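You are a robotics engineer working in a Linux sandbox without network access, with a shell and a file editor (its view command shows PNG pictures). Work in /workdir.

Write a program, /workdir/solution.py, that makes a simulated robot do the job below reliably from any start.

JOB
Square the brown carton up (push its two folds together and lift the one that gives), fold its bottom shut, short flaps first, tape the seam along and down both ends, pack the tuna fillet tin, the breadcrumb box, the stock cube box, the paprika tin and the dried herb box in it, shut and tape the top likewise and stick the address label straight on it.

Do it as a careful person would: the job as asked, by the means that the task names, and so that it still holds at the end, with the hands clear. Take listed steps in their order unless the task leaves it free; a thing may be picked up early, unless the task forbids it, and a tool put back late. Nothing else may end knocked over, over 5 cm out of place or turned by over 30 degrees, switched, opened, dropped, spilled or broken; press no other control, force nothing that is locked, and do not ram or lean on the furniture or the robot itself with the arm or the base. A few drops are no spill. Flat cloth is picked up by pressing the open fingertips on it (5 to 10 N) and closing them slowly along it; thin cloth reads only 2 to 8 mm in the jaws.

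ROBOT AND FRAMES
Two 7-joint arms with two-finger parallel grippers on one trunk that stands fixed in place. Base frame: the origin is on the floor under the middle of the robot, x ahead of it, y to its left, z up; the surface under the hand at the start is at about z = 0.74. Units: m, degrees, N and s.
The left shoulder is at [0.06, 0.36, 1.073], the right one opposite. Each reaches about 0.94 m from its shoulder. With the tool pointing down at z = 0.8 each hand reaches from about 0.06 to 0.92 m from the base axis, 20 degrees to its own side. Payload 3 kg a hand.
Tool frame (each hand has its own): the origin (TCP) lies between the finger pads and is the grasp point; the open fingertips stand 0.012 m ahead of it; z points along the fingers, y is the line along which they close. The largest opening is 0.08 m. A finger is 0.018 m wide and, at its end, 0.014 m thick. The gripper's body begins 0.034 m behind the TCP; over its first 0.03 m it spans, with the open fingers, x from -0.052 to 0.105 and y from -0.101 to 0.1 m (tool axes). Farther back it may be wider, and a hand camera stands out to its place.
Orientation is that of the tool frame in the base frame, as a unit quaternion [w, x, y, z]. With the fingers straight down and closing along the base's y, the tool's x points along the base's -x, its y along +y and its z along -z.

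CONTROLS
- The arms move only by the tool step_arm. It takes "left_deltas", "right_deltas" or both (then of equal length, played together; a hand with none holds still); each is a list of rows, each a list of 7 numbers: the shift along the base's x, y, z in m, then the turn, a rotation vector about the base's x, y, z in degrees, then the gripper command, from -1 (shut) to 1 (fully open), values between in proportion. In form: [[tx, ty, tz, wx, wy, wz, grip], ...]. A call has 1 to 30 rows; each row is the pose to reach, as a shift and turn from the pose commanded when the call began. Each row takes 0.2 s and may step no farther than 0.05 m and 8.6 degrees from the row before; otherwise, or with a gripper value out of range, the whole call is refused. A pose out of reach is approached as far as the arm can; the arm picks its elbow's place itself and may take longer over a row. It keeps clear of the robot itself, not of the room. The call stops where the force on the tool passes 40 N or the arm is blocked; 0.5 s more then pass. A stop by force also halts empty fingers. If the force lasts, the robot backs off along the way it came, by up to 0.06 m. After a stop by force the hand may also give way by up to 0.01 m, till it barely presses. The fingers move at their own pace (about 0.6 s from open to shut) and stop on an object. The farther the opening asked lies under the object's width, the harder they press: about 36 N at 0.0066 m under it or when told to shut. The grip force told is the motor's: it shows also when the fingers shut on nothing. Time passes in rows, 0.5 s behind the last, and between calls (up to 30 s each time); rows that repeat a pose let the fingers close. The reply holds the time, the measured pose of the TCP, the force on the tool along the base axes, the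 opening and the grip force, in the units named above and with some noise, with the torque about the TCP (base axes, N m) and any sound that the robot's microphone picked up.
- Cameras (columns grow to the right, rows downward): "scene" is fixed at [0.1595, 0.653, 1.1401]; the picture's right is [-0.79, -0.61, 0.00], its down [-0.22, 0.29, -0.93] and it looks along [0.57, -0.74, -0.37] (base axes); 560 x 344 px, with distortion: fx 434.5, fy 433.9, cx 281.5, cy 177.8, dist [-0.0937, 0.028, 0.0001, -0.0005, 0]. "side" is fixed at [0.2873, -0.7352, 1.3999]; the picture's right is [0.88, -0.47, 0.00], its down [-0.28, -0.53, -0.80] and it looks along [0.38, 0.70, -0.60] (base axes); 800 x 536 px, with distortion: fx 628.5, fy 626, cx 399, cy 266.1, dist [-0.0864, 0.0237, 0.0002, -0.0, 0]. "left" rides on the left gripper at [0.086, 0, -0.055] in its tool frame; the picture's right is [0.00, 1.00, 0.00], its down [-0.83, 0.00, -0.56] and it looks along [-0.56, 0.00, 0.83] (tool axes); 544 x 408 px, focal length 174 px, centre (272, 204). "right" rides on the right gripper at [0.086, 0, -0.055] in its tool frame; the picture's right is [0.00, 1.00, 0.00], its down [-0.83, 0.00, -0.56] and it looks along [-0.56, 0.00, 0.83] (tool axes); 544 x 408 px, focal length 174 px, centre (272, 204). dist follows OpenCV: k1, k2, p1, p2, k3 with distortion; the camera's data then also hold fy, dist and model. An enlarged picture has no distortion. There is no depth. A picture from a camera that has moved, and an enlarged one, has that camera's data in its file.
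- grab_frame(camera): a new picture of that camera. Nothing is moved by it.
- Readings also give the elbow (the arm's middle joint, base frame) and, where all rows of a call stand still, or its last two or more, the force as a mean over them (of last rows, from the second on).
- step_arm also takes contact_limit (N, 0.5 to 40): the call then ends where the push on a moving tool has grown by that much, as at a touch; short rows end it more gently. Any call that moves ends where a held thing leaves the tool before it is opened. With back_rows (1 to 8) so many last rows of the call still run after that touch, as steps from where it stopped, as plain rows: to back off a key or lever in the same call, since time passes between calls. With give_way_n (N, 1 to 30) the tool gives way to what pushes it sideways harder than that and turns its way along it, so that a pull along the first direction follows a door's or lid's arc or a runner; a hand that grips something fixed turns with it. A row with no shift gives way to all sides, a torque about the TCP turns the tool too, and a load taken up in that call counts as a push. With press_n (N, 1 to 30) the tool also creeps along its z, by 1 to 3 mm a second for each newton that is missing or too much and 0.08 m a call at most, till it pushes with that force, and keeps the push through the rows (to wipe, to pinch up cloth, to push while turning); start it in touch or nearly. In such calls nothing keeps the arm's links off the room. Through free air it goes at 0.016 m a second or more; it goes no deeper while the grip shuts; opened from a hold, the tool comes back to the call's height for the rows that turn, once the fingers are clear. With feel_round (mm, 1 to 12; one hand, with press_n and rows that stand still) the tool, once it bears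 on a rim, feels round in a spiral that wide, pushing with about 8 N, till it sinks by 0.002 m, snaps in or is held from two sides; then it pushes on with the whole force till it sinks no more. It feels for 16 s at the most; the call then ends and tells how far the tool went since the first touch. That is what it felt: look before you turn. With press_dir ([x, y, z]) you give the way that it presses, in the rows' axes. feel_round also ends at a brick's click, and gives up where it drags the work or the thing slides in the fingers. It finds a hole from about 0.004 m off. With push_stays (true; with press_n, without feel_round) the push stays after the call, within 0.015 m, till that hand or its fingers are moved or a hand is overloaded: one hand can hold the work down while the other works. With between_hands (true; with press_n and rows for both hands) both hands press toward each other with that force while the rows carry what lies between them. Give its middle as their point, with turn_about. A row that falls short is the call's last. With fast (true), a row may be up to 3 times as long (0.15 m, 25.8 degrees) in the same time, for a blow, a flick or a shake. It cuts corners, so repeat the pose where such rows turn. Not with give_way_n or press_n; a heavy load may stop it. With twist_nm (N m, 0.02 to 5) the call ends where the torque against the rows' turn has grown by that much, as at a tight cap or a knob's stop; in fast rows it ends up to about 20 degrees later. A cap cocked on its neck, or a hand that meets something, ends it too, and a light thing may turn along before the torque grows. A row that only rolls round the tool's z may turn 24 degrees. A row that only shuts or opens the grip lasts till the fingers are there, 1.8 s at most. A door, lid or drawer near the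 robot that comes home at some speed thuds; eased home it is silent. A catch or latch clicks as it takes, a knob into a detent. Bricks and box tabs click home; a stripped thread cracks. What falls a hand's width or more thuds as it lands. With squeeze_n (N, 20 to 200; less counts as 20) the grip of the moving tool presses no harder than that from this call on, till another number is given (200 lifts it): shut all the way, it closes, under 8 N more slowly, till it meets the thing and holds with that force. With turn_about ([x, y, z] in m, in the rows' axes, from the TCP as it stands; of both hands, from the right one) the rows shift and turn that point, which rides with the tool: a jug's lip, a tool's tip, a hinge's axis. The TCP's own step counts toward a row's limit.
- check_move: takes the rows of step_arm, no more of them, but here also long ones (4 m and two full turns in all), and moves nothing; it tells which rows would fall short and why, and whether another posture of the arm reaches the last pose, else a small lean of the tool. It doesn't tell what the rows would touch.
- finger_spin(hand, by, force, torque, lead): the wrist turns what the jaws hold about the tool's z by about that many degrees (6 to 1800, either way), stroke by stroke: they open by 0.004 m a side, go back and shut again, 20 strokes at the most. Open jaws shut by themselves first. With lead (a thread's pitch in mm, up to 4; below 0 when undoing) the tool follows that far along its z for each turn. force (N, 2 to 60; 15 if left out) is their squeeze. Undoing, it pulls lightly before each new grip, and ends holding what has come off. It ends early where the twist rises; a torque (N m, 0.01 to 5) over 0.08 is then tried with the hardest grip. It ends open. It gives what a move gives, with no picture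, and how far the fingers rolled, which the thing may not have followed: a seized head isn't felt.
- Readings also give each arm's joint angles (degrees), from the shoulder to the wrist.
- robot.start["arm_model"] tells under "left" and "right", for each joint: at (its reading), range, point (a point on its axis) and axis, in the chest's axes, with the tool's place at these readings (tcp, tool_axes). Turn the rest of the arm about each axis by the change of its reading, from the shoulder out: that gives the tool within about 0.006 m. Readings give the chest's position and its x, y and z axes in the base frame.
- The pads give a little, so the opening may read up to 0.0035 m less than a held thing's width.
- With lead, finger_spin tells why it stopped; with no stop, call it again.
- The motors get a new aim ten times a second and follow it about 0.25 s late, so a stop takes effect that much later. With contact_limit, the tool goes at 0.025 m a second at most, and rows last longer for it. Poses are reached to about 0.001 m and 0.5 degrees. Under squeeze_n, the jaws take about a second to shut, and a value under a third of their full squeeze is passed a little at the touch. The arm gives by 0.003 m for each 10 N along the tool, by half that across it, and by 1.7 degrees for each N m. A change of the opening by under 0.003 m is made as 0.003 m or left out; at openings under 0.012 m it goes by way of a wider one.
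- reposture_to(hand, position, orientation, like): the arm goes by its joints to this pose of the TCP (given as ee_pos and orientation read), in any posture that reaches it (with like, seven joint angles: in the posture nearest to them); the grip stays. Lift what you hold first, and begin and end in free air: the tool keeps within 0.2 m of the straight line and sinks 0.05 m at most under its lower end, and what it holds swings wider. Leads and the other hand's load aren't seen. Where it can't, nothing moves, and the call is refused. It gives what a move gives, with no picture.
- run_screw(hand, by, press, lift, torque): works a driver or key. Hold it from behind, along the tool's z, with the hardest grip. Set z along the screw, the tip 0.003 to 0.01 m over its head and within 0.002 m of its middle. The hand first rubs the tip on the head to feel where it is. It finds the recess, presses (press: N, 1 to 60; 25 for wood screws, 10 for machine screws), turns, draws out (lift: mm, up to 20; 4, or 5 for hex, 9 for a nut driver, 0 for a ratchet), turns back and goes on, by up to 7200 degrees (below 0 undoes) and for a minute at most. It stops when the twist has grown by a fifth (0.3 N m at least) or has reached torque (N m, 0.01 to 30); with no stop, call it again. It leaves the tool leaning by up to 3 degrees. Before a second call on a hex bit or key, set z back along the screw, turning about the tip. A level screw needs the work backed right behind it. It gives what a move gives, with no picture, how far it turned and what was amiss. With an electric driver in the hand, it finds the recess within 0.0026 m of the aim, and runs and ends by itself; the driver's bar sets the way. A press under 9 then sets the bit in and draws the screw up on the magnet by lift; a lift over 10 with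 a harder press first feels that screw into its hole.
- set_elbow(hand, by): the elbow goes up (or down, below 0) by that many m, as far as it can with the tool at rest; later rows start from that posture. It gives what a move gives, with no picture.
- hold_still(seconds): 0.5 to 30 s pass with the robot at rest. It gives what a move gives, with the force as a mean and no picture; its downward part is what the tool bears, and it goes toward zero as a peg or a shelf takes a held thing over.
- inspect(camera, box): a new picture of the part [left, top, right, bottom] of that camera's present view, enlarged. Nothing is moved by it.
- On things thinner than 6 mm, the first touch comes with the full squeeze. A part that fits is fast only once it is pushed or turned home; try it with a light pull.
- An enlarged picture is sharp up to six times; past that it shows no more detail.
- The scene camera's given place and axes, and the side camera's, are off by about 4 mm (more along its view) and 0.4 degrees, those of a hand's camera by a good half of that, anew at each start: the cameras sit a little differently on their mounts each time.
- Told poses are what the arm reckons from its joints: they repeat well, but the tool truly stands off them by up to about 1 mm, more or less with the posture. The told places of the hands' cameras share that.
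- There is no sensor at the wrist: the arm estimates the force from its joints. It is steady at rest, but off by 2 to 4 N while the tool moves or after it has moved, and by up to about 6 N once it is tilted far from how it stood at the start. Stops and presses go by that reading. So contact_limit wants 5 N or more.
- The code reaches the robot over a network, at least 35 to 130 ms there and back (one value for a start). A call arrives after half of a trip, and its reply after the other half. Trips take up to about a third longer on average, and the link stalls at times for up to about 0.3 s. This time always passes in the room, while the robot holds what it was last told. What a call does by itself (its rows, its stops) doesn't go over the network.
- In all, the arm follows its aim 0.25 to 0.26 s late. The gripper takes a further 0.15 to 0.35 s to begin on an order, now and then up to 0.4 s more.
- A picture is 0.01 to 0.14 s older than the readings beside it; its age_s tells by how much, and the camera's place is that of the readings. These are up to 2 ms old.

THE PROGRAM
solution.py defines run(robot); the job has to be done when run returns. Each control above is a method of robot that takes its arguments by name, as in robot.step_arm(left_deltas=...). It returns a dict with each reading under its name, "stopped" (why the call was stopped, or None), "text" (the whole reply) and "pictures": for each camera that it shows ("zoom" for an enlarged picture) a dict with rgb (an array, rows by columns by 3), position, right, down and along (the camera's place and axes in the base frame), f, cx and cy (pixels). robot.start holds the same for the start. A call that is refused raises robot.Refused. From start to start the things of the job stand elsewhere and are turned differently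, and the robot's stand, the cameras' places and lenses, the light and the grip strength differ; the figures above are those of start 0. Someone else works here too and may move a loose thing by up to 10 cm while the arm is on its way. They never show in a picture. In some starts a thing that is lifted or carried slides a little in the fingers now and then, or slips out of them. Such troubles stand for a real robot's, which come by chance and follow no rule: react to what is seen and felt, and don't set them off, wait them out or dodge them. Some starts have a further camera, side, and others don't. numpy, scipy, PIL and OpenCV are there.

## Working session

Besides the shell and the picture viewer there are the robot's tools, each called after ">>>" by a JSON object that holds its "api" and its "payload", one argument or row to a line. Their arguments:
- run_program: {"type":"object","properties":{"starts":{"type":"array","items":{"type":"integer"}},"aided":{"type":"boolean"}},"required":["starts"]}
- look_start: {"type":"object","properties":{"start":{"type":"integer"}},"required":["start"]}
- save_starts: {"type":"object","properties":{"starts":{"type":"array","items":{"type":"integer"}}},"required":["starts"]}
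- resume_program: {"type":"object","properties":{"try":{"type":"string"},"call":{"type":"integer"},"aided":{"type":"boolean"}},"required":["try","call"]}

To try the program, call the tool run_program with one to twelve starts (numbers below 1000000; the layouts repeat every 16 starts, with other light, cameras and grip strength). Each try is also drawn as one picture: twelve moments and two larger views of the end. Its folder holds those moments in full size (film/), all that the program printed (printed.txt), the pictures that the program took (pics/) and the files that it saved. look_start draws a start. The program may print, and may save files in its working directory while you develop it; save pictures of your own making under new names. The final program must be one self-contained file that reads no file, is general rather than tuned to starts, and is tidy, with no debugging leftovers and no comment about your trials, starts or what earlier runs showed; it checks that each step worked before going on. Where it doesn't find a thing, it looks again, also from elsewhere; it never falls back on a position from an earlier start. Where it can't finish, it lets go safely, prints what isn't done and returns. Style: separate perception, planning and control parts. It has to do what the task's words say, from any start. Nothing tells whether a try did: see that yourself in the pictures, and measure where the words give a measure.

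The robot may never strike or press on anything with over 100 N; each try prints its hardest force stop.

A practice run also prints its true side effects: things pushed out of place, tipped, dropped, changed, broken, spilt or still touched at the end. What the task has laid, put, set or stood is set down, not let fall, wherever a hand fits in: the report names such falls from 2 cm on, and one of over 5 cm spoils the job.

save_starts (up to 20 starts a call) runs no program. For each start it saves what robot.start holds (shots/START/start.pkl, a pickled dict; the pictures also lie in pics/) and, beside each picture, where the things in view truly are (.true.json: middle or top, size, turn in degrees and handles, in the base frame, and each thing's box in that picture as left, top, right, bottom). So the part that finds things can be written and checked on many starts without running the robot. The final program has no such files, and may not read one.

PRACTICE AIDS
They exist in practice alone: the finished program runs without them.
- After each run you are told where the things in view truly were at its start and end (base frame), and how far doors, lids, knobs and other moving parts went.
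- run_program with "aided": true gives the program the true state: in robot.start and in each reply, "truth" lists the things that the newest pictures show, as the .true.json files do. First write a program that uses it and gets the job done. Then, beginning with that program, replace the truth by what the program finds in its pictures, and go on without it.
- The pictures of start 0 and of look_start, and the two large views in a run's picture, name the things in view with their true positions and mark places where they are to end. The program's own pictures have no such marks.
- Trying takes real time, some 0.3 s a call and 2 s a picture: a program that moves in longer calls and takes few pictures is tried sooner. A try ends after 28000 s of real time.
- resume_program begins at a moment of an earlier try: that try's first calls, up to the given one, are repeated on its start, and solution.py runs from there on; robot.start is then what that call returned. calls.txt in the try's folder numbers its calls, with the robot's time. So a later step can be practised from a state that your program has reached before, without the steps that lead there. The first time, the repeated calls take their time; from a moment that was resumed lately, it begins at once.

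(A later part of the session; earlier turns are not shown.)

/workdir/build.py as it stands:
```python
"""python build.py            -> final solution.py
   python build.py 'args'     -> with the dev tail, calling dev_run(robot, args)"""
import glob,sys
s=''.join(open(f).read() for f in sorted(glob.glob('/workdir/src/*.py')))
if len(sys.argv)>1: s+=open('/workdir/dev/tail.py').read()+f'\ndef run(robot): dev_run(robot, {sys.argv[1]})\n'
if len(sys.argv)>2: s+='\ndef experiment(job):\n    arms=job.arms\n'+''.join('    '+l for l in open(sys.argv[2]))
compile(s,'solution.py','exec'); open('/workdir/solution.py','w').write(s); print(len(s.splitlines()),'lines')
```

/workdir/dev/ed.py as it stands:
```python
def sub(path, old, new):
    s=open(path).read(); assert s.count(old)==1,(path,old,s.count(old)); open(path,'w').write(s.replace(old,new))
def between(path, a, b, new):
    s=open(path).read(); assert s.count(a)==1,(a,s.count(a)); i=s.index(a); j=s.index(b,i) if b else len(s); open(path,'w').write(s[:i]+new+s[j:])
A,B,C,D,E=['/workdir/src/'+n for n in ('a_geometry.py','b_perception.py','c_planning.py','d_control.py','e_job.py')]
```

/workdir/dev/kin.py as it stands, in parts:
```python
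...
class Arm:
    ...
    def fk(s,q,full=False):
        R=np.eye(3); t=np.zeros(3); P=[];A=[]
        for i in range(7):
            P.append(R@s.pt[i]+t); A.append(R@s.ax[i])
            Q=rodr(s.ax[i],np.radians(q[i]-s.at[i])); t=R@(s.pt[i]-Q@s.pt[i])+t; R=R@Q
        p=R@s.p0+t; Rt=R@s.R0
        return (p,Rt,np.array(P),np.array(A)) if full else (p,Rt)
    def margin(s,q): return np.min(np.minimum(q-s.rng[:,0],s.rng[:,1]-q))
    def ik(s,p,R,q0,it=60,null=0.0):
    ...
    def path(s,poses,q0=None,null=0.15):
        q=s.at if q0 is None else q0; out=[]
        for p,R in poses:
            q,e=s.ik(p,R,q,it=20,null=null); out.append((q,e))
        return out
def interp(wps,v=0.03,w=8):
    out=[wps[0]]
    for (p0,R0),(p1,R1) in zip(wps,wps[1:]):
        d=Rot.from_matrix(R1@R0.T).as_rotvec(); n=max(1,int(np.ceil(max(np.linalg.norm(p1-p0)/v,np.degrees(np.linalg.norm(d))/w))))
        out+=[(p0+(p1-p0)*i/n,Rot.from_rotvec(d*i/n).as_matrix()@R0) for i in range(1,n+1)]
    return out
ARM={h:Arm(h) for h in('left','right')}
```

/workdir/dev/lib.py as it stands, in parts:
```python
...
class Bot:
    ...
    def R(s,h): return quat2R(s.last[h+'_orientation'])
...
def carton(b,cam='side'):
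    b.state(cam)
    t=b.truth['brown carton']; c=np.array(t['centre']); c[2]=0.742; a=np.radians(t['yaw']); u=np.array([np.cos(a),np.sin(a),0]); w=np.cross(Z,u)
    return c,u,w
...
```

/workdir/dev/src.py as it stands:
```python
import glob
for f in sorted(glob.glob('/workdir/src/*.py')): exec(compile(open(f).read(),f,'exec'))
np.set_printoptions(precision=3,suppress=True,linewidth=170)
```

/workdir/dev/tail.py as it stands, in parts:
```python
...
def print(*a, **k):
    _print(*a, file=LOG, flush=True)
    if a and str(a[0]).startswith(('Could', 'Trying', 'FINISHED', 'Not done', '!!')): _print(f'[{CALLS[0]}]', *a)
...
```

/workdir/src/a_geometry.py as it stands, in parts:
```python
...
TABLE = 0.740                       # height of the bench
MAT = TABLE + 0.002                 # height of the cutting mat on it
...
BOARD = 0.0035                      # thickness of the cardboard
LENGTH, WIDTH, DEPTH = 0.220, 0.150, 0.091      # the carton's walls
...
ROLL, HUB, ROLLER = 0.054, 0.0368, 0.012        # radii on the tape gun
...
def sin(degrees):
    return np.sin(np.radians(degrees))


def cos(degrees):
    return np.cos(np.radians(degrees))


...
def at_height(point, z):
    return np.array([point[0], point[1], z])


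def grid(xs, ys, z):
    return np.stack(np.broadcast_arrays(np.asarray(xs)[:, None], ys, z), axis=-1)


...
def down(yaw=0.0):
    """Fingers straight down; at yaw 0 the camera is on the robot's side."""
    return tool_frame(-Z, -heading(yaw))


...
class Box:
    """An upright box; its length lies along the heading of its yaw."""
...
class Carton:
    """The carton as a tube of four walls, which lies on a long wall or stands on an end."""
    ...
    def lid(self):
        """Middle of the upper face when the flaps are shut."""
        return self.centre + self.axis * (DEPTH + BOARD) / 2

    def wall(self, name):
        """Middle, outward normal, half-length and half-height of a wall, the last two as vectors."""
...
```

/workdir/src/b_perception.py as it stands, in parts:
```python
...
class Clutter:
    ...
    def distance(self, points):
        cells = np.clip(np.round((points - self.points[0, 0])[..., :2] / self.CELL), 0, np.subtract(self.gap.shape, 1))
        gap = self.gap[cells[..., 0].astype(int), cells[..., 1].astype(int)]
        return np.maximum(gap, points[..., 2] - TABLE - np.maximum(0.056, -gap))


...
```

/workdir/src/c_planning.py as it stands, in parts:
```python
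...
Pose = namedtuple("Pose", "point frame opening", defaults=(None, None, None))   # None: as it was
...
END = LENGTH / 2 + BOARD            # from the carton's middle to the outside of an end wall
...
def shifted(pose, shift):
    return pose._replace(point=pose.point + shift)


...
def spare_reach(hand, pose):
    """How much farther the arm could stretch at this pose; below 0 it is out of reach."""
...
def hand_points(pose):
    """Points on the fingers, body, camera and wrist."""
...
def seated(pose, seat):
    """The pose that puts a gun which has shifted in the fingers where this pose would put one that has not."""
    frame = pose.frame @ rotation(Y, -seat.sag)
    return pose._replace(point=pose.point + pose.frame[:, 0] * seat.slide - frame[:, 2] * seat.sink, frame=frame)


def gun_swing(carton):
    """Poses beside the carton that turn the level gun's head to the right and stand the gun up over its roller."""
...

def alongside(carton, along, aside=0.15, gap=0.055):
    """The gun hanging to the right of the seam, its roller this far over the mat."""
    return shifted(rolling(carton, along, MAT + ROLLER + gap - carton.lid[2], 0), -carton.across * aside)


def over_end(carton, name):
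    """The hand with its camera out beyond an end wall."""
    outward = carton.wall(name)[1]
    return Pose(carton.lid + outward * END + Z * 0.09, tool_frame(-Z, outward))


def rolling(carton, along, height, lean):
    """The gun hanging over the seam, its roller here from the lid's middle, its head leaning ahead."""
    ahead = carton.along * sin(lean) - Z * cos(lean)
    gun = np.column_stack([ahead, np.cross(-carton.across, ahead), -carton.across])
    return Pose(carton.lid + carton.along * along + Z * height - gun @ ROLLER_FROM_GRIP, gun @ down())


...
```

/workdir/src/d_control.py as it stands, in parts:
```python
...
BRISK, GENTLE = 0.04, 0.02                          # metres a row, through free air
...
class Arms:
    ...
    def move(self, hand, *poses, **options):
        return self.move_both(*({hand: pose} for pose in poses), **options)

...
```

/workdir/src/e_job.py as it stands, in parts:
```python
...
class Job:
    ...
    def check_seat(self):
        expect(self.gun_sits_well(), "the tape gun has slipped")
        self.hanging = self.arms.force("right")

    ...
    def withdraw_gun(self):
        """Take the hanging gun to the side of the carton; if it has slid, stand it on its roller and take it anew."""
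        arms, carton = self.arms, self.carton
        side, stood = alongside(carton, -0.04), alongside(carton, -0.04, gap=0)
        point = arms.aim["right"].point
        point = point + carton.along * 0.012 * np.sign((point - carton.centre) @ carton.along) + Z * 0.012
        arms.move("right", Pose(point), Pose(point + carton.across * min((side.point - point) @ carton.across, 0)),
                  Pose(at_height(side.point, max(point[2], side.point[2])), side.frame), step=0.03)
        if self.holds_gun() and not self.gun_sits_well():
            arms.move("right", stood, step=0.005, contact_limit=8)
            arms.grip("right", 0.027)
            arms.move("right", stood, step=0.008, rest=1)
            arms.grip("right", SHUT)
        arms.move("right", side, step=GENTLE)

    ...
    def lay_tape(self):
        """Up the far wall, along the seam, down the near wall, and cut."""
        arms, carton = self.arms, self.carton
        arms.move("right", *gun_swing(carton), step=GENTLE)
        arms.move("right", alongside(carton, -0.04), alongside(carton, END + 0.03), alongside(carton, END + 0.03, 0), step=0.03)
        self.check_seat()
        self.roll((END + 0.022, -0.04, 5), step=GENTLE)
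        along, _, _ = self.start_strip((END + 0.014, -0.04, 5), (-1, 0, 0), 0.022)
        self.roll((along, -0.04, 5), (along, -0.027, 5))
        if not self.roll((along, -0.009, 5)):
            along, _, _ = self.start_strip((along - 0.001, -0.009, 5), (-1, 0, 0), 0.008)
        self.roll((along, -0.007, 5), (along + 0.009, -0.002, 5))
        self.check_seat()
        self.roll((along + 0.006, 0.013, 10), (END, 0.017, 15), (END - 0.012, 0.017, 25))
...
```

```bash
cd /workdir && cat > /tmp/e.py <<'EOF'
exec(open('/workdir/dev/ed.py').read())
between(C,'def alongside(','def over_end(','''def alongside(carton, along, aside=0.15, lean=0, gap=0.055):
    """The gun hanging to the right of the seam, its roller this far over the mat."""
    return shifted(rolling(carton, along, MAT + ROLLER + gap - carton.lid[2], lean), -carton.across * aside)


def round_corner(carton):
    """Poses that take the hanging gun past the right wall and behind the far one."""
    return [alongside(carton, -0.04), alongside(carton, END - 0.01, 0.13, 8), alongside(carton, END + 0.03, 0.115, 12),
            rolling(carton, END + 0.03, -0.04, 5)]


''')
sub(E,'''arms.move("right", alongside(carton, -0.04), alongside(carton, END + 0.03), alongside(carton, END + 0.03, 0), step=0.03)''','''arms.move("right", *round_corner(carton), step=0.03)''')
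EOF
python /tmp/e.py; grep -n "def round_corner" -B6 -A8 src/c_planning.py
cat > dev/t_sw.py <<'EOF'
import kin
exec(open('src.py').read())
a=kin.ARM['right']
# gun points in gun axes (ahead, side, up) from the grip
ang=np.radians(np.arange(0,360,15))
def disc(c,r,zs): return np.array([[c[0]+r*np.cos(t),c[1]+r*np.sin(t),z] for t in ang for z in zs])
G=np.concatenate([disc((0.073,0.025),0.054,(-0.031,0,0.02)),disc((0.1765,-0.036),0.013,(-0.031,0,0.025)),grid(np.linspace(-0.12,0.17,20),[-0.012,0.012],0).reshape(-1,3),grid(np.linspace(0.05,0.18,10),[-0.04,0.03],-0.03).reshape(-1,3),grid(np.linspace(0.05,0.18,10),[-0.04,0.03],0.025).reshape(-1,3)])
def gun_pts(p,R): return p+G@(R@down().T).T
for y,x,yaw,of in ((-0.195,0.637,0,True),(-0.195,0.637,0,False),(-0.315,0.637,0,True),(-0.315,0.637,0,False),(-0.33,0.647,5,False),(-0.33,0.647,-5,True),(-0.33,0.647,6,True)):
    c=Carton(x,y,yaw,on_flaps=of); P=gun_swing(c)+round_corner(c)+[rolling(c,END+0.022,-0.04,5)]
    box=Box(at_height(c.centre,(MAT+c.lid[2])/2),c.yaw,(2*END,WIDTH+2*BOARD,c.lid[2]-MAT))
    g=Pose(np.array([0.7,y-0.35,0.796]),down(10)); q,e=a.ik(g.point,g.frame,[-19,56,-17,79,20,48,-43]); print(y,x,yaw,of); prev=g
    for i,p in enumerate(P):
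        ps=kin.interp([(prev.point,prev.frame),(p.point,p.frame)])
        r=a.path(ps,q); q=r[-1][0]; prev=p; J=a.fk(q,True)[2]
        cg=min(box.distance(gun_pts(*s)).min() for s in ps); ch=min(box.distance(hand_points(Pose(s[0],s[1],0.022))).min() for s in ps)
        lo=min(gun_pts(*s)[:,2].min() for s in ps)-TABLE; lh=min(hand_points(Pose(s[0],s[1],0.022))[:,2].min() for s in ps)-TABLE
        if i>7 or y==-0.195 and of: print('  ',p.point,np.round(q).astype(int),'err %.4f margin %d gun %.3f hand %.3f low %.3f %.3f spare %.3f'%(max(e for _,e in r),a.margin(q),cg,ch,lo,lh,spare_reach('right',p)))
        elif max(e for _,e in r)>1e-3: print('short',p.point)
EOF
cd dev && python t_sw.py
```

```text
275-
276-def alongside(carton, along, aside=0.15, lean=0, gap=0.055):
277-    """The gun hanging to the right of the seam, its roller this far over the mat."""
278-    return shifted(rolling(carton, along, MAT + ROLLER + gap - carton.lid[2], lean), -carton.across * aside)
279-
280-
281:def round_corner(carton):
282-    """Poses that take the hanging gun past the right wall and behind the far one."""
283-    return [alongside(carton, -0.04), alongside(carton, END - 0.01, 0.13, 8), alongside(carton, END + 0.03, 0.115, 12),
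284-            rolling(carton, END + 0.03, -0.04, 5)]
285-
286-
287-def over_end(carton, name):
288-    """The hand with its camera out beyond an end wall."""
289-    outward = carton.wall(name)[1]
-0.195 0.637 0 True
   [ 0.61  -0.445  0.796] [ 10  30 -18 124  19  28 -22] err 0.0000 margin 49 gun 0.092 hand 0.069 low 0.025 0.044 spare 0.241
   [ 0.61  -0.445  0.796] [ 28  36 -35 123  38  33  55] err 0.0000 margin 51 gun 0.051 hand 0.047 low 0.025 0.044 spare 0.241
   [ 0.61  -0.465  0.844] [ 19  29 -33 120  43  47  45] err 0.0000 margin 54 gun 0.052 hand 0.050 low 0.024 0.044 spare 0.229
   [ 0.61  -0.485  0.886] [  9  28 -32 114  48  65  39] err 0.0000 margin 60 gun 0.076 hand 0.092 low 0.024 0.090 spare 0.206
   [ 0.61  -0.505  0.92 ] [  0  30 -30 106  53  83  36] err 0.0000 margin 67 gun 0.114 hand 0.159 low 0.023 0.131 spare 0.178
   [ 0.61  -0.525  0.944] [-10  36 -28  97  58 100  34] err 0.0000 margin 63 gun 0.175 hand 0.217 low 0.023 0.165 spare 0.151
   [ 0.61  -0.525  0.955] [-17  42 -24  92  65 113  35] err 0.0000 margin 57 gun 0.227 hand 0.239 low 0.022 0.174 spare 0.137
   [ 0.61  -0.525  0.954] [-23  48 -19  87  72 124  36] err 0.0000 margin 50 gun 0.221 hand 0.242 low 0.022 0.161 spare 0.124
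   [ 0.633 -0.348  0.986] [ -9  34 -13 106  79 109  38] err 0.0000 margin 65 gun 0.043 hand 0.091 low 0.024 0.161 spare 0.188
   [ 0.752 -0.328  0.989] [-10  50  -9  78  85 106  43] err 0.0000 margin 49 gun 0.024 hand 0.079 low 0.056 0.191 spare 0.082
   [ 0.779 -0.313  0.989] [-10  54  -7  71  86 104  42] err 0.0000 margin 44 gun 0.011 hand 0.071 low 0.056 0.189 spare 0.059
   [ 0.801 -0.198  1.049] [-3 49 -2 71 89 94 55] err 0.0000 margin 49 gun 0.010 hand 0.052 low 0.056 0.189 spare 0.059
   [ 0.793 -0.198  1.049] [-3 48 -1 74 89 94 53] err 0.0000 margin 51 gun 0.009 hand 0.083 low 0.117 0.253 spare 0.067
-0.195 0.637 0 False
   [ 0.633 -0.348  0.986] [ -9  34 -13 106  79 109  38] err 0.0000 margin 65 gun 0.043 hand 0.146 low 0.024 0.161 spare 0.188
   [ 0.752 -0.328  0.989] [-10  50  -9  78  85 106  43] err 0.0000 margin 49 gun 0.024 hand 0.129 low 0.056 0.191 spare 0.082
   [ 0.779 -0.313  0.989] [-10  54  -7  71  86 104  42] err 0.0000 margin 44 gun 0.016 hand 0.118 low 0.056 0.189 spare 0.059
   [ 0.801 -0.198  0.975] [-3 56 -2 69 89 94 50] err 0.0000 margin 42 gun 0.017 hand 0.084 low 0.044 0.180 spare 0.052
   [ 0.793 -0.198  0.975] [-3 55 -1 72 89 94 49] err 0.0000 margin 44 gun 0.009 hand 0.083 low 0.044 0.180 spare 0.060
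-0.315 0.637 0 True
   [ 0.633 -0.468  0.986] [-25  41  -9  93  71 116  40] err 0.0000 margin 57 gun 0.043 hand 0.091 low 0.024 0.161 spare 0.140
   [ 0.752 -0.448  0.989] [-24  59  -3  62  78 113  48] err 0.0000 margin 39 gun 0.024 hand 0.079 low 0.056 0.191 spare 0.043
   [ 0.779 -0.433  0.989] [-23  65  -1  52  79 111  49] err 0.0000 margin 34 gun 0.011 hand 0.071 low 0.056 0.189 spare 0.024
   [ 0.801 -0.318  1.049] [-15  54   2  63  82 101  57] err 0.0000 margin 45 gun 0.010 hand 0.052 low 0.056 0.189 spare 0.042
   [ 0.793 -0.318  1.049] [-16  52   2  67  82 101  56] err 0.0000 margin 47 gun 0.009 hand 0.083 low 0.117 0.253 spare 0.049
-0.315 0.637 0 False
   [ 0.633 -0.468  0.986] [-25  41  -9  93  71 116  40] err 0.0000 margin 57 gun 0.043 hand 0.146 low 0.024 0.161 spare 0.140
   [ 0.752 -0.448  0.989] [-24  59  -3  62  78 113  48] err 0.0000 margin 39 gun 0.024 hand 0.129 low 0.056 0.191 spare 0.043
   [ 0.779 -0.433  0.989] [-23  65  -1  52  79 111  49] err 0.0000 margin 34 gun 0.016 hand 0.118 low 0.056 0.189 spare 0.024
   [ 0.801 -0.318  0.975] [-15  61   2  61  81 101  53] err 0.0000 margin 37 gun 0.017 hand 0.084 low 0.044 0.180 spare 0.035
   [ 0.793 -0.318  0.975] [-15  59   2  64  81 101  51] err 0.0000 margin 39 gun 0.009 hand 0.083 low 0.044 0.180 spare 0.043
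-0.33 0.647 5 False
   [ 0.656 -0.483  0.986] [-27  49  -6  79  69 120  45] err 0.0000 margin 50 gun 0.043 hand 0.146 low 0.024 0.161 spare 0.097
   [ 0.773 -0.453  0.989] [-26  78   2  30  78 118  62] err 0.0000 margin 21 gun 0.024 hand 0.129 low 0.056 0.191 spare 0.006
   [ 0.799 -0.435  0.989] [-34  83  41  28  42 109  63] err 0.0207 margin 15 gun 0.016 hand 0.118 low 0.056 0.189 spare -0.012
   [ 0.811 -0.319  0.975] [-35  82  57  46  29  91  68] err 0.0218 margin 16 gun 0.017 hand 0.084 low 0.044 0.180 spare 0.008
   [ 0.803 -0.319  0.975] [-36  77  51  51  36  91  65] err 0.0000 margin 21 gun 0.009 hand 0.083 low 0.044 0.180 spare 0.016
-0.33 0.647 -5 True
   [ 0.63  -0.482  0.986] [-27  39  -8  96  72 113  40] err 0.0000 margin 59 gun 0.044 hand 0.091 low 0.024 0.161 spare 0.152
   [ 0.75  -0.472  0.989] [-26  57  -3  66  79 110  47] err 0.0000 margin 42 gun 0.023 hand 0.079 low 0.056 0.191 spare 0.052
   [ 0.778 -0.46   0.989] [-25  62  -1  57  80 108  47] err 0.0000 margin 37 gun 0.011 hand 0.071 low 0.056 0.189 spare 0.032
   [ 0.81  -0.347  1.049] [-17  53   3  65  83  99  57] err 0.0000 margin 45 gun 0.010 hand 0.052 low 0.056 0.189 spare 0.044
   [ 0.802 -0.347  1.049] [-18  51   3  68  83  99  56] err 0.0000 margin 47 gun 0.009 hand 0.083 low 0.117 0.253 spare 0.052
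-0.33 0.647 6 True
   [ 0.659 -0.483  0.986] [-27  50  -6  77  69 121  45] err 0.0000 margin 48 gun 0.043 hand 0.091 low 0.024 0.161 spare 0.092
   [ 0.775 -0.45   0.989] [-27  84  11  21  71 118  66] err 0.0048 margin 14 gun 0.024 hand 0.079 low 0.056 0.191 spare 0.002
   [ 0.801 -0.433  0.989] [-39  91  72  29  12 106  69] err 0.0270 margin 8 gun 0.011 hand 0.071 low 0.056 0.189 spare -0.016
   [ 0.81  -0.316  1.049] [-16  91  72   6  18 108  83] err 0.0219 margin 0 gun 0.010 hand 0.052 low 0.056 0.189 spare 0.012
   [ 0.802 -0.317  1.049] [-12  93  69   6  21 113  84] err 0.1421 margin 0 gun 0.009 hand 0.083 low 0.117 0.253 spare 0.019
```

```bash
cd /workdir && cat > /tmp/e.py <<'EOF'
exec(open('/workdir/dev/ed.py').read())
between(C,'def alongside(','def over_end(','''def alongside(carton, gap=0.055):
    """The gun hanging to the right of the carton, its roller this far over the mat."""
    return shifted(rolling(carton, -0.04, MAT + ROLLER + gap - carton.lid[2], 0), -carton.across * 0.15)


def round_corner(carton):
    """Poses that take the hanging gun from there to behind the far wall."""
    return [shifted(rolling(carton, END + 0.034, -0.04, 22), -carton.across * 0.13), rolling(carton, END + 0.03, -0.04, 5)]


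''')
sub(E,'''        arms.move("right", *gun_swing(carton), step=GENTLE)
        arms.move("right", *round_corner(carton), step=0.03)
''','''        arms.move("right", *gun_swing(carton), alongside(carton), step=GENTLE)
        self.check_seat()
        arms.move("right", *(seated(pose, self.seat) for pose in round_corner(carton)), step=GENTLE)
''')
sub(E,'side, stood = alongside(carton, -0.04), alongside(carton, -0.04, gap=0)','side, stood = alongside(carton), alongside(carton, 0)')
EOF
python /tmp/e.py; sed -i 's/gun_swing(c)+round_corner(c)/gun_swing(c)+[alongside(c)]+round_corner(c)/' dev/t_sw.py; cd dev && python t_sw.py | cut -c1-170 | grep -v "0.61 "; cd ..; grep -h "locate\|carton" runs/083_start110/log.txt | head -30 | cut -c1-200; grep -n "def find_seat" -A32 src/b_perception.py
```

```text
-0.195 0.637 0 True
   [ 0.633 -0.348  0.986] [ -9  34 -13 106  79 109  38] err 0.0000 margin 65 gun 0.043 hand 0.091 low 0.024 0.161 spare 0.188
   [ 0.752 -0.328  1.047] [-10  44  -9  80  86 107  33] err 0.0000 margin 54 gun 0.028 hand 0.091 low 0.056 0.194 spare 0.087
   [ 0.801 -0.198  1.049] [-2 49 -3 71 90 94 55] err 0.0000 margin 49 gun 0.015 hand 0.079 low 0.115 0.236 spare 0.059
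   [ 0.793 -0.198  1.049] [-3 48 -2 74 89 94 53] err 0.0000 margin 51 gun 0.009 hand 0.083 low 0.117 0.253 spare 0.067
-0.195 0.637 0 False
   [ 0.633 -0.348  0.986] [ -9  34 -13 106  79 109  38] err 0.0000 margin 65 gun 0.043 hand 0.146 low 0.024 0.161 spare 0.188
   [ 0.752 -0.328  0.974] [-10  51  -8  78  85 106  28] err 0.0000 margin 47 gun 0.028 hand 0.111 low 0.044 0.163 spare 0.080
   [ 0.801 -0.198  0.975] [-3 56 -2 69 89 94 50] err 0.0000 margin 42 gun 0.015 hand 0.079 low 0.042 0.163 spare 0.052
   [ 0.793 -0.198  0.975] [-3 55 -1 72 89 94 49] err 0.0000 margin 44 gun 0.009 hand 0.083 low 0.044 0.180 spare 0.060
-0.315 0.637 0 True
   [ 0.633 -0.468  0.986] [-25  41  -9  93  71 116  40] err 0.0000 margin 57 gun 0.043 hand 0.091 low 0.024 0.161 spare 0.140
   [ 0.752 -0.448  1.047] [-24  54  -2  64  79 113  38] err 0.0000 margin 45 gun 0.028 hand 0.091 low 0.056 0.194 spare 0.048
   [ 0.801 -0.318  1.049] [-15  54   2  63  82 102  57] err 0.0000 margin 45 gun 0.015 hand 0.079 low 0.115 0.236 spare 0.042
   [ 0.793 -0.318  1.049] [-15  52   2  67  82 102  56] err 0.0000 margin 47 gun 0.009 hand 0.083 low 0.117 0.253 spare 0.049
-0.315 0.637 0 False
   [ 0.633 -0.468  0.986] [-25  41  -9  93  71 116  40] err 0.0000 margin 57 gun 0.043 hand 0.146 low 0.024 0.161 spare 0.140
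   [ 0.752 -0.448  0.974] [-24  61  -2  61  77 112  33] err 0.0000 margin 38 gun 0.028 hand 0.111 low 0.044 0.163 spare 0.041
   [ 0.801 -0.318  0.975] [-15  61   2  61  81 101  53] err 0.0000 margin 37 gun 0.015 hand 0.079 low 0.042 0.163 spare 0.035
   [ 0.793 -0.318  0.975] [-15  59   2  64  81 101  51] err 0.0000 margin 39 gun 0.009 hand 0.083 low 0.044 0.180 spare 0.043
-0.33 0.647 5 False
   [ 0.656 -0.483  0.986] [-27  49  -6  79  69 120  45] err 0.0000 margin 50 gun 0.043 hand 0.146 low 0.024 0.161 spare 0.097
   [ 0.773 -0.452  0.974] [-27  82   6  24  75 118  49] err 0.0009 margin 16 gun 0.027 hand 0.111 low 0.044 0.163 spare 0.004
   [ 0.811 -0.319  0.975] [-17  72   8  42  75 105  60] err 0.0008 margin 27 gun 0.015 hand 0.079 low 0.042 0.163 spare 0.008
   [ 0.803 -0.319  0.975] [-17  68   7  49  75 105  58] err 0.0000 margin 30 gun 0.009 hand 0.083 low 0.044 0.180 spare 0.016
-0.33 0.647 -5 True
   [ 0.63  -0.482  0.986] [-27  39  -8  96  72 113  40] err 0.0000 margin 59 gun 0.044 hand 0.091 low 0.024 0.161 spare 0.152
   [ 0.75  -0.472  1.047] [-26  51  -2  68  80 110  37] err 0.0000 margin 47 gun 0.028 hand 0.091 low 0.056 0.194 spare 0.057
   [ 0.81  -0.347  1.049] [-17  53   2  65  83  99  57] err 0.0000 margin 45 gun 0.015 hand 0.079 low 0.115 0.236 spare 0.044
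   [ 0.802 -0.347  1.049] [-17  51   2  68  83  99  56] err 0.0000 margin 47 gun 0.009 hand 0.083 low 0.117 0.253 spare 0.052
-0.33 0.647 6 True
   [ 0.659 -0.483  0.986] [-27  50  -6  77  69 121  45] err 0.0000 margin 48 gun 0.043 hand 0.091 low 0.024 0.161 spare 0.092
   [ 0.775 -0.45   1.047] [-26  76   5  26  78 119  54] err 0.0002 margin 20 gun 0.027 hand 0.091 low 0.056 0.194 spare 0.006
   [ 0.81  -0.316  1.049] [-16  65   5  45  79 107  64] err 0.0002 margin 33 gun 0.015 hand 0.079 low 0.115 0.236 spare 0.012
   [ 0.802 -0.317  1.049] [-16  62   5  50  78 107  62] err 0.0000 margin 37 gun 0.009 hand 0.083 low 0.117 0.253 spare 0.019
== 1 square the carton up [10] t=14.9 real 14
  [11] locate_flat R p[ 0.62  -0.379  1.05 ] F[ 0 -1  0] o80 g0 q6,3,-8,118,1,59,-2 
  [17] locate_flat R p[ 0.62  -0.379  1.05 ] F[-2  0 -1] o80 g0 q6,3,-8,118,1,59,-2 
  [23] locate_flat R p[ 0.62 -0.38  1.05] F[-2  0  1] o80 g0 q5,3,-7,118,1,59,-2 
  [34] locate L p[ 0.605 -0.218  1.11 ] F[ 0  0 -1] o80 g0 q29,42,26,59,-4,67,-43 R p[ 0.615 -0.587  1.103] F[-1  0  0] o80 g0 q-22,14,-6,95,19,82,-102 
  [35] locate L p[ 0.602 -0.233  1.109] F[ 0 -1  0] o80 g0 q31,45,25,54,-4,69,-42 R p[ 0.616 -0.588  1.11 ] F[-1  1  0] o80 g0 q-24,14,-5,94,19,82,-123 
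  [38] locate L p[ 0.602 -0.134  1.109] F[ 1 -2  0] o80 g0 q17,28,28,82,3,59,-50 
== 2 stand the carton on end [38] t=82.3 real 73
  [49] locate L p[ 0.638 -0.145  1.11 ] F[0 0 0] o80 g0 q20,36,26,69,0,65,-50 R p[ 0.637 -0.484  1.11 ] F[ 0 -1  0] o80 g0 q-11,10,-8,100,20,77,-114 
  [52] locate L p[ 0.637 -0.045  1.11 ] F[ 0 -1 -1] o80 g0 q8,23,28,88,7,60,-60 
  [53] locate L p[ 0.636 -0.144  1.109] F[0 0 1] o80 g0 q20,36,26,70,0,65,-50 R p[ 0.636 -0.483  1.11 ] F[-2  1  1] o80 g0 q-11,9,-8,101,20,77,-114 
  [56] locate L p[ 0.635 -0.044  1.11 ] F[ 0  0 -1] o80 g0 q8,23,28,89,7,60,-60 
  [61] locate L p[ 0.636 -0.145  1.11 ] F[ 0  0 -1] o80 g0 q19,36,27,70,0,64,-50 R p[ 0.636 -0.484  1.11 ] F[-2  0  0] o80 g0 q-12,9,-6,101,20,77,-114 
  [64] locate L p[ 0.635 -0.045  1.11 ] F[0 0 0] o80 g0 q8,23,29,89,7,59,-60 
  [71] locate L p[ 0.636 -0.141  1.11 ] F[ 0  1 -1] o80 g0 q19,35,27,71,0,64,-50 R p[ 0.635 -0.48   1.11 ] F[-1  0  1] o80 g0 q-13,9,-5,101,20,77,-114 
  [74] locate L p[ 0.635 -0.042  1.11 ] F[0 2 0] o80 g0 q7,23,29,89,7,60,-60 
  [81] locate L p[ 0.633 -0.154  1.109] F[-1  0  0] o80 g0 q20,37,27,68,-1,65,-49 R p[ 0.634 -0.492  1.111] F[-2  0 -1] o80 g0 q-12,10,-8,101,20,78,-115 
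  [84] locate L p[ 0.634 -0.054  1.11 ] F[ 1 -1  0] o80 g0 q8,24,29,88,6,60,-58 
  [97] locate R p[ 0.645 -0.497  1.097] F[-1 -1 -1] o80 g0 q-15,13,-6,98,23,79,-91 
  [98] locate R p[ 0.638 -0.495  1.11 ] F[-1 -1  0] o80 g0 q-15,10,-4,99,20,78,-115 
  [168] locate L p[ 0.635 -0.16   1.111] F[ 1  1 -1] o80 g0 q24,38,24,65,1,66,-49 R p[ 0.635 -0.5    1.111] F[-1 -1  1] o80 g0 q-20,10,0,100,19,78,-114 
  [171] locate L p[ 0.635 -0.06   1.11 ] F[-1  0  0] o80 g0 q12,24,25,86,7,60,-59 
== 5 turn the carton over [177] t=358.7 real 364
  [191] locate L p[ 0.644 -0.15   1.075] F[ 0  0 -1] o80 g0 q17,37,28,76,6,55,-25 R p[ 0.644 -0.48   1.075] F[-1  0  0] o80 g0 q-28,14,9,100,24,77,-86 
  [192] locate L p[ 0.638 -0.146  1.11 ] F[ 0  0 -1] o80 g0 q18,37,30,68,-3,65,-49 R p[ 0.638 -0.485  1.11 ] F[ 0 -1  0] o80 g0 q-28,10,11,101,18,76,-112 
  [195] locate L p[ 0.637 -0.046  1.11 ] F[0 0 0] o80 g0 q5,24,32,88,5,60,-58 
  [201] locate L p[ 0.638 -0.145  1.11 ] F[-1  0 -1] o80 g0 q17,37,31,68,-4,66,-48 R p[ 0.638 -0.486  1.11 ] F[-1 -1  1] o80 g0 q-29,10,12,101,17,76,-112 
  [204] locate L p[ 0.638 -0.045  1.11 ] F[ 0 -1 -1] o80 g0 q4,24,33,88,4,60,-58 
  [314] locate L p[ 0.637 -0.059  1.108] F[-1 -1  0] o80 g0 q-2,30,45,85,-8,62,-45 R p[ 0.638 -0.474  1.093] F[0 0 1] o80 g0 q12,10,-30,103,23,75,-96 
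  [315] locate L p[ 0.637 -0.144  1.11 ] F[-1  0  0] o80 g0 q10,40,43,69,-13,65,-44 R p[ 0.638 -0.484  1.111] F[0 0 0] o80 g0 q9,11,-29,100,24,79,-116 
273:def find_seat(view, tool):
274-    """How the gun sits in the hand that took this picture, by the edges and ends of its handle."""
275-    red = cv2.GaussianBlur(morph(view.deep_red, cv2.MORPH_CLOSE, 15).astype(np.float32), (0, 0), 1)
276-    edges = np.array([[[x + step, side * 0.0105, -0.008] for step in (0, 0.001)]
277-                      for side in (-1, 1) for x in np.linspace(0.02, 0.088, 30)])
278-    stations = np.arange(-0.055, 0.09, 0.0005)
279-
280-    def pixels_of(points, values):
281-        held = points @ (rotation(Y, values[0]) @ rotation(Z, values[3])).T + [0, values[2], values[1]]
282-        return view.pixels(tool.point + held @ tool.frame.T)
283-
284-    def along_handle(image, values):
285-        return view.sample(image, pixels_of(grid(stations, np.linspace(-0.004, 0.004, 7), -0.0105), values)).mean(axis=1)
286-
287-    shown = stations[along_handle(red, np.zeros(4)) > 0.5]
288-    if len(shown) < 20:
289-        return None
290-    if shown.max() < 0.08:
291-        return Seat(0, 0, HANDLE_ENDS[1] - shown.max())
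292-    values, support = fit_edges([view], [red], lambda v: [pixels_of(edges, v)], np.zeros(4), (8, 0.01, 0.003, 4),
293-                                (40, 25, 12, 6, 3), 0.4)
294-    leafy = along_handle(view.leafy, values)[stations < 0.01]
295-    front = stations[5 + np.argmax(leafy[:-10] - leafy[10:])]
296-    return Seat(*values[:2], max(HANDLE_ENDS[0] - front, 0)) if support > 0.6 else None
297-
298-
299-def find_label(view, z):
300-    """The address label, lying level at this height; its yaw points away from the robot."""
301-    def strokes_of(values):
302-        return [view.pixels(rectangle_strokes(at_height(values, z), values[2], LABEL))]
303-
304-    for outline in hulls(morph(morph(view.white, cv2.MORPH_CLOSE, 7), cv2.MORPH_OPEN, 15), 400):
305-        corners = cv2.boxPoints(cv2.minAreaRect(view.on_plane(outline, z)[:, :2].astype(np.float32) * 1000)) / 1000
```

```bash
cd /workdir && python build.py 'first=0,last=99'
```

```text
2115 lines
```

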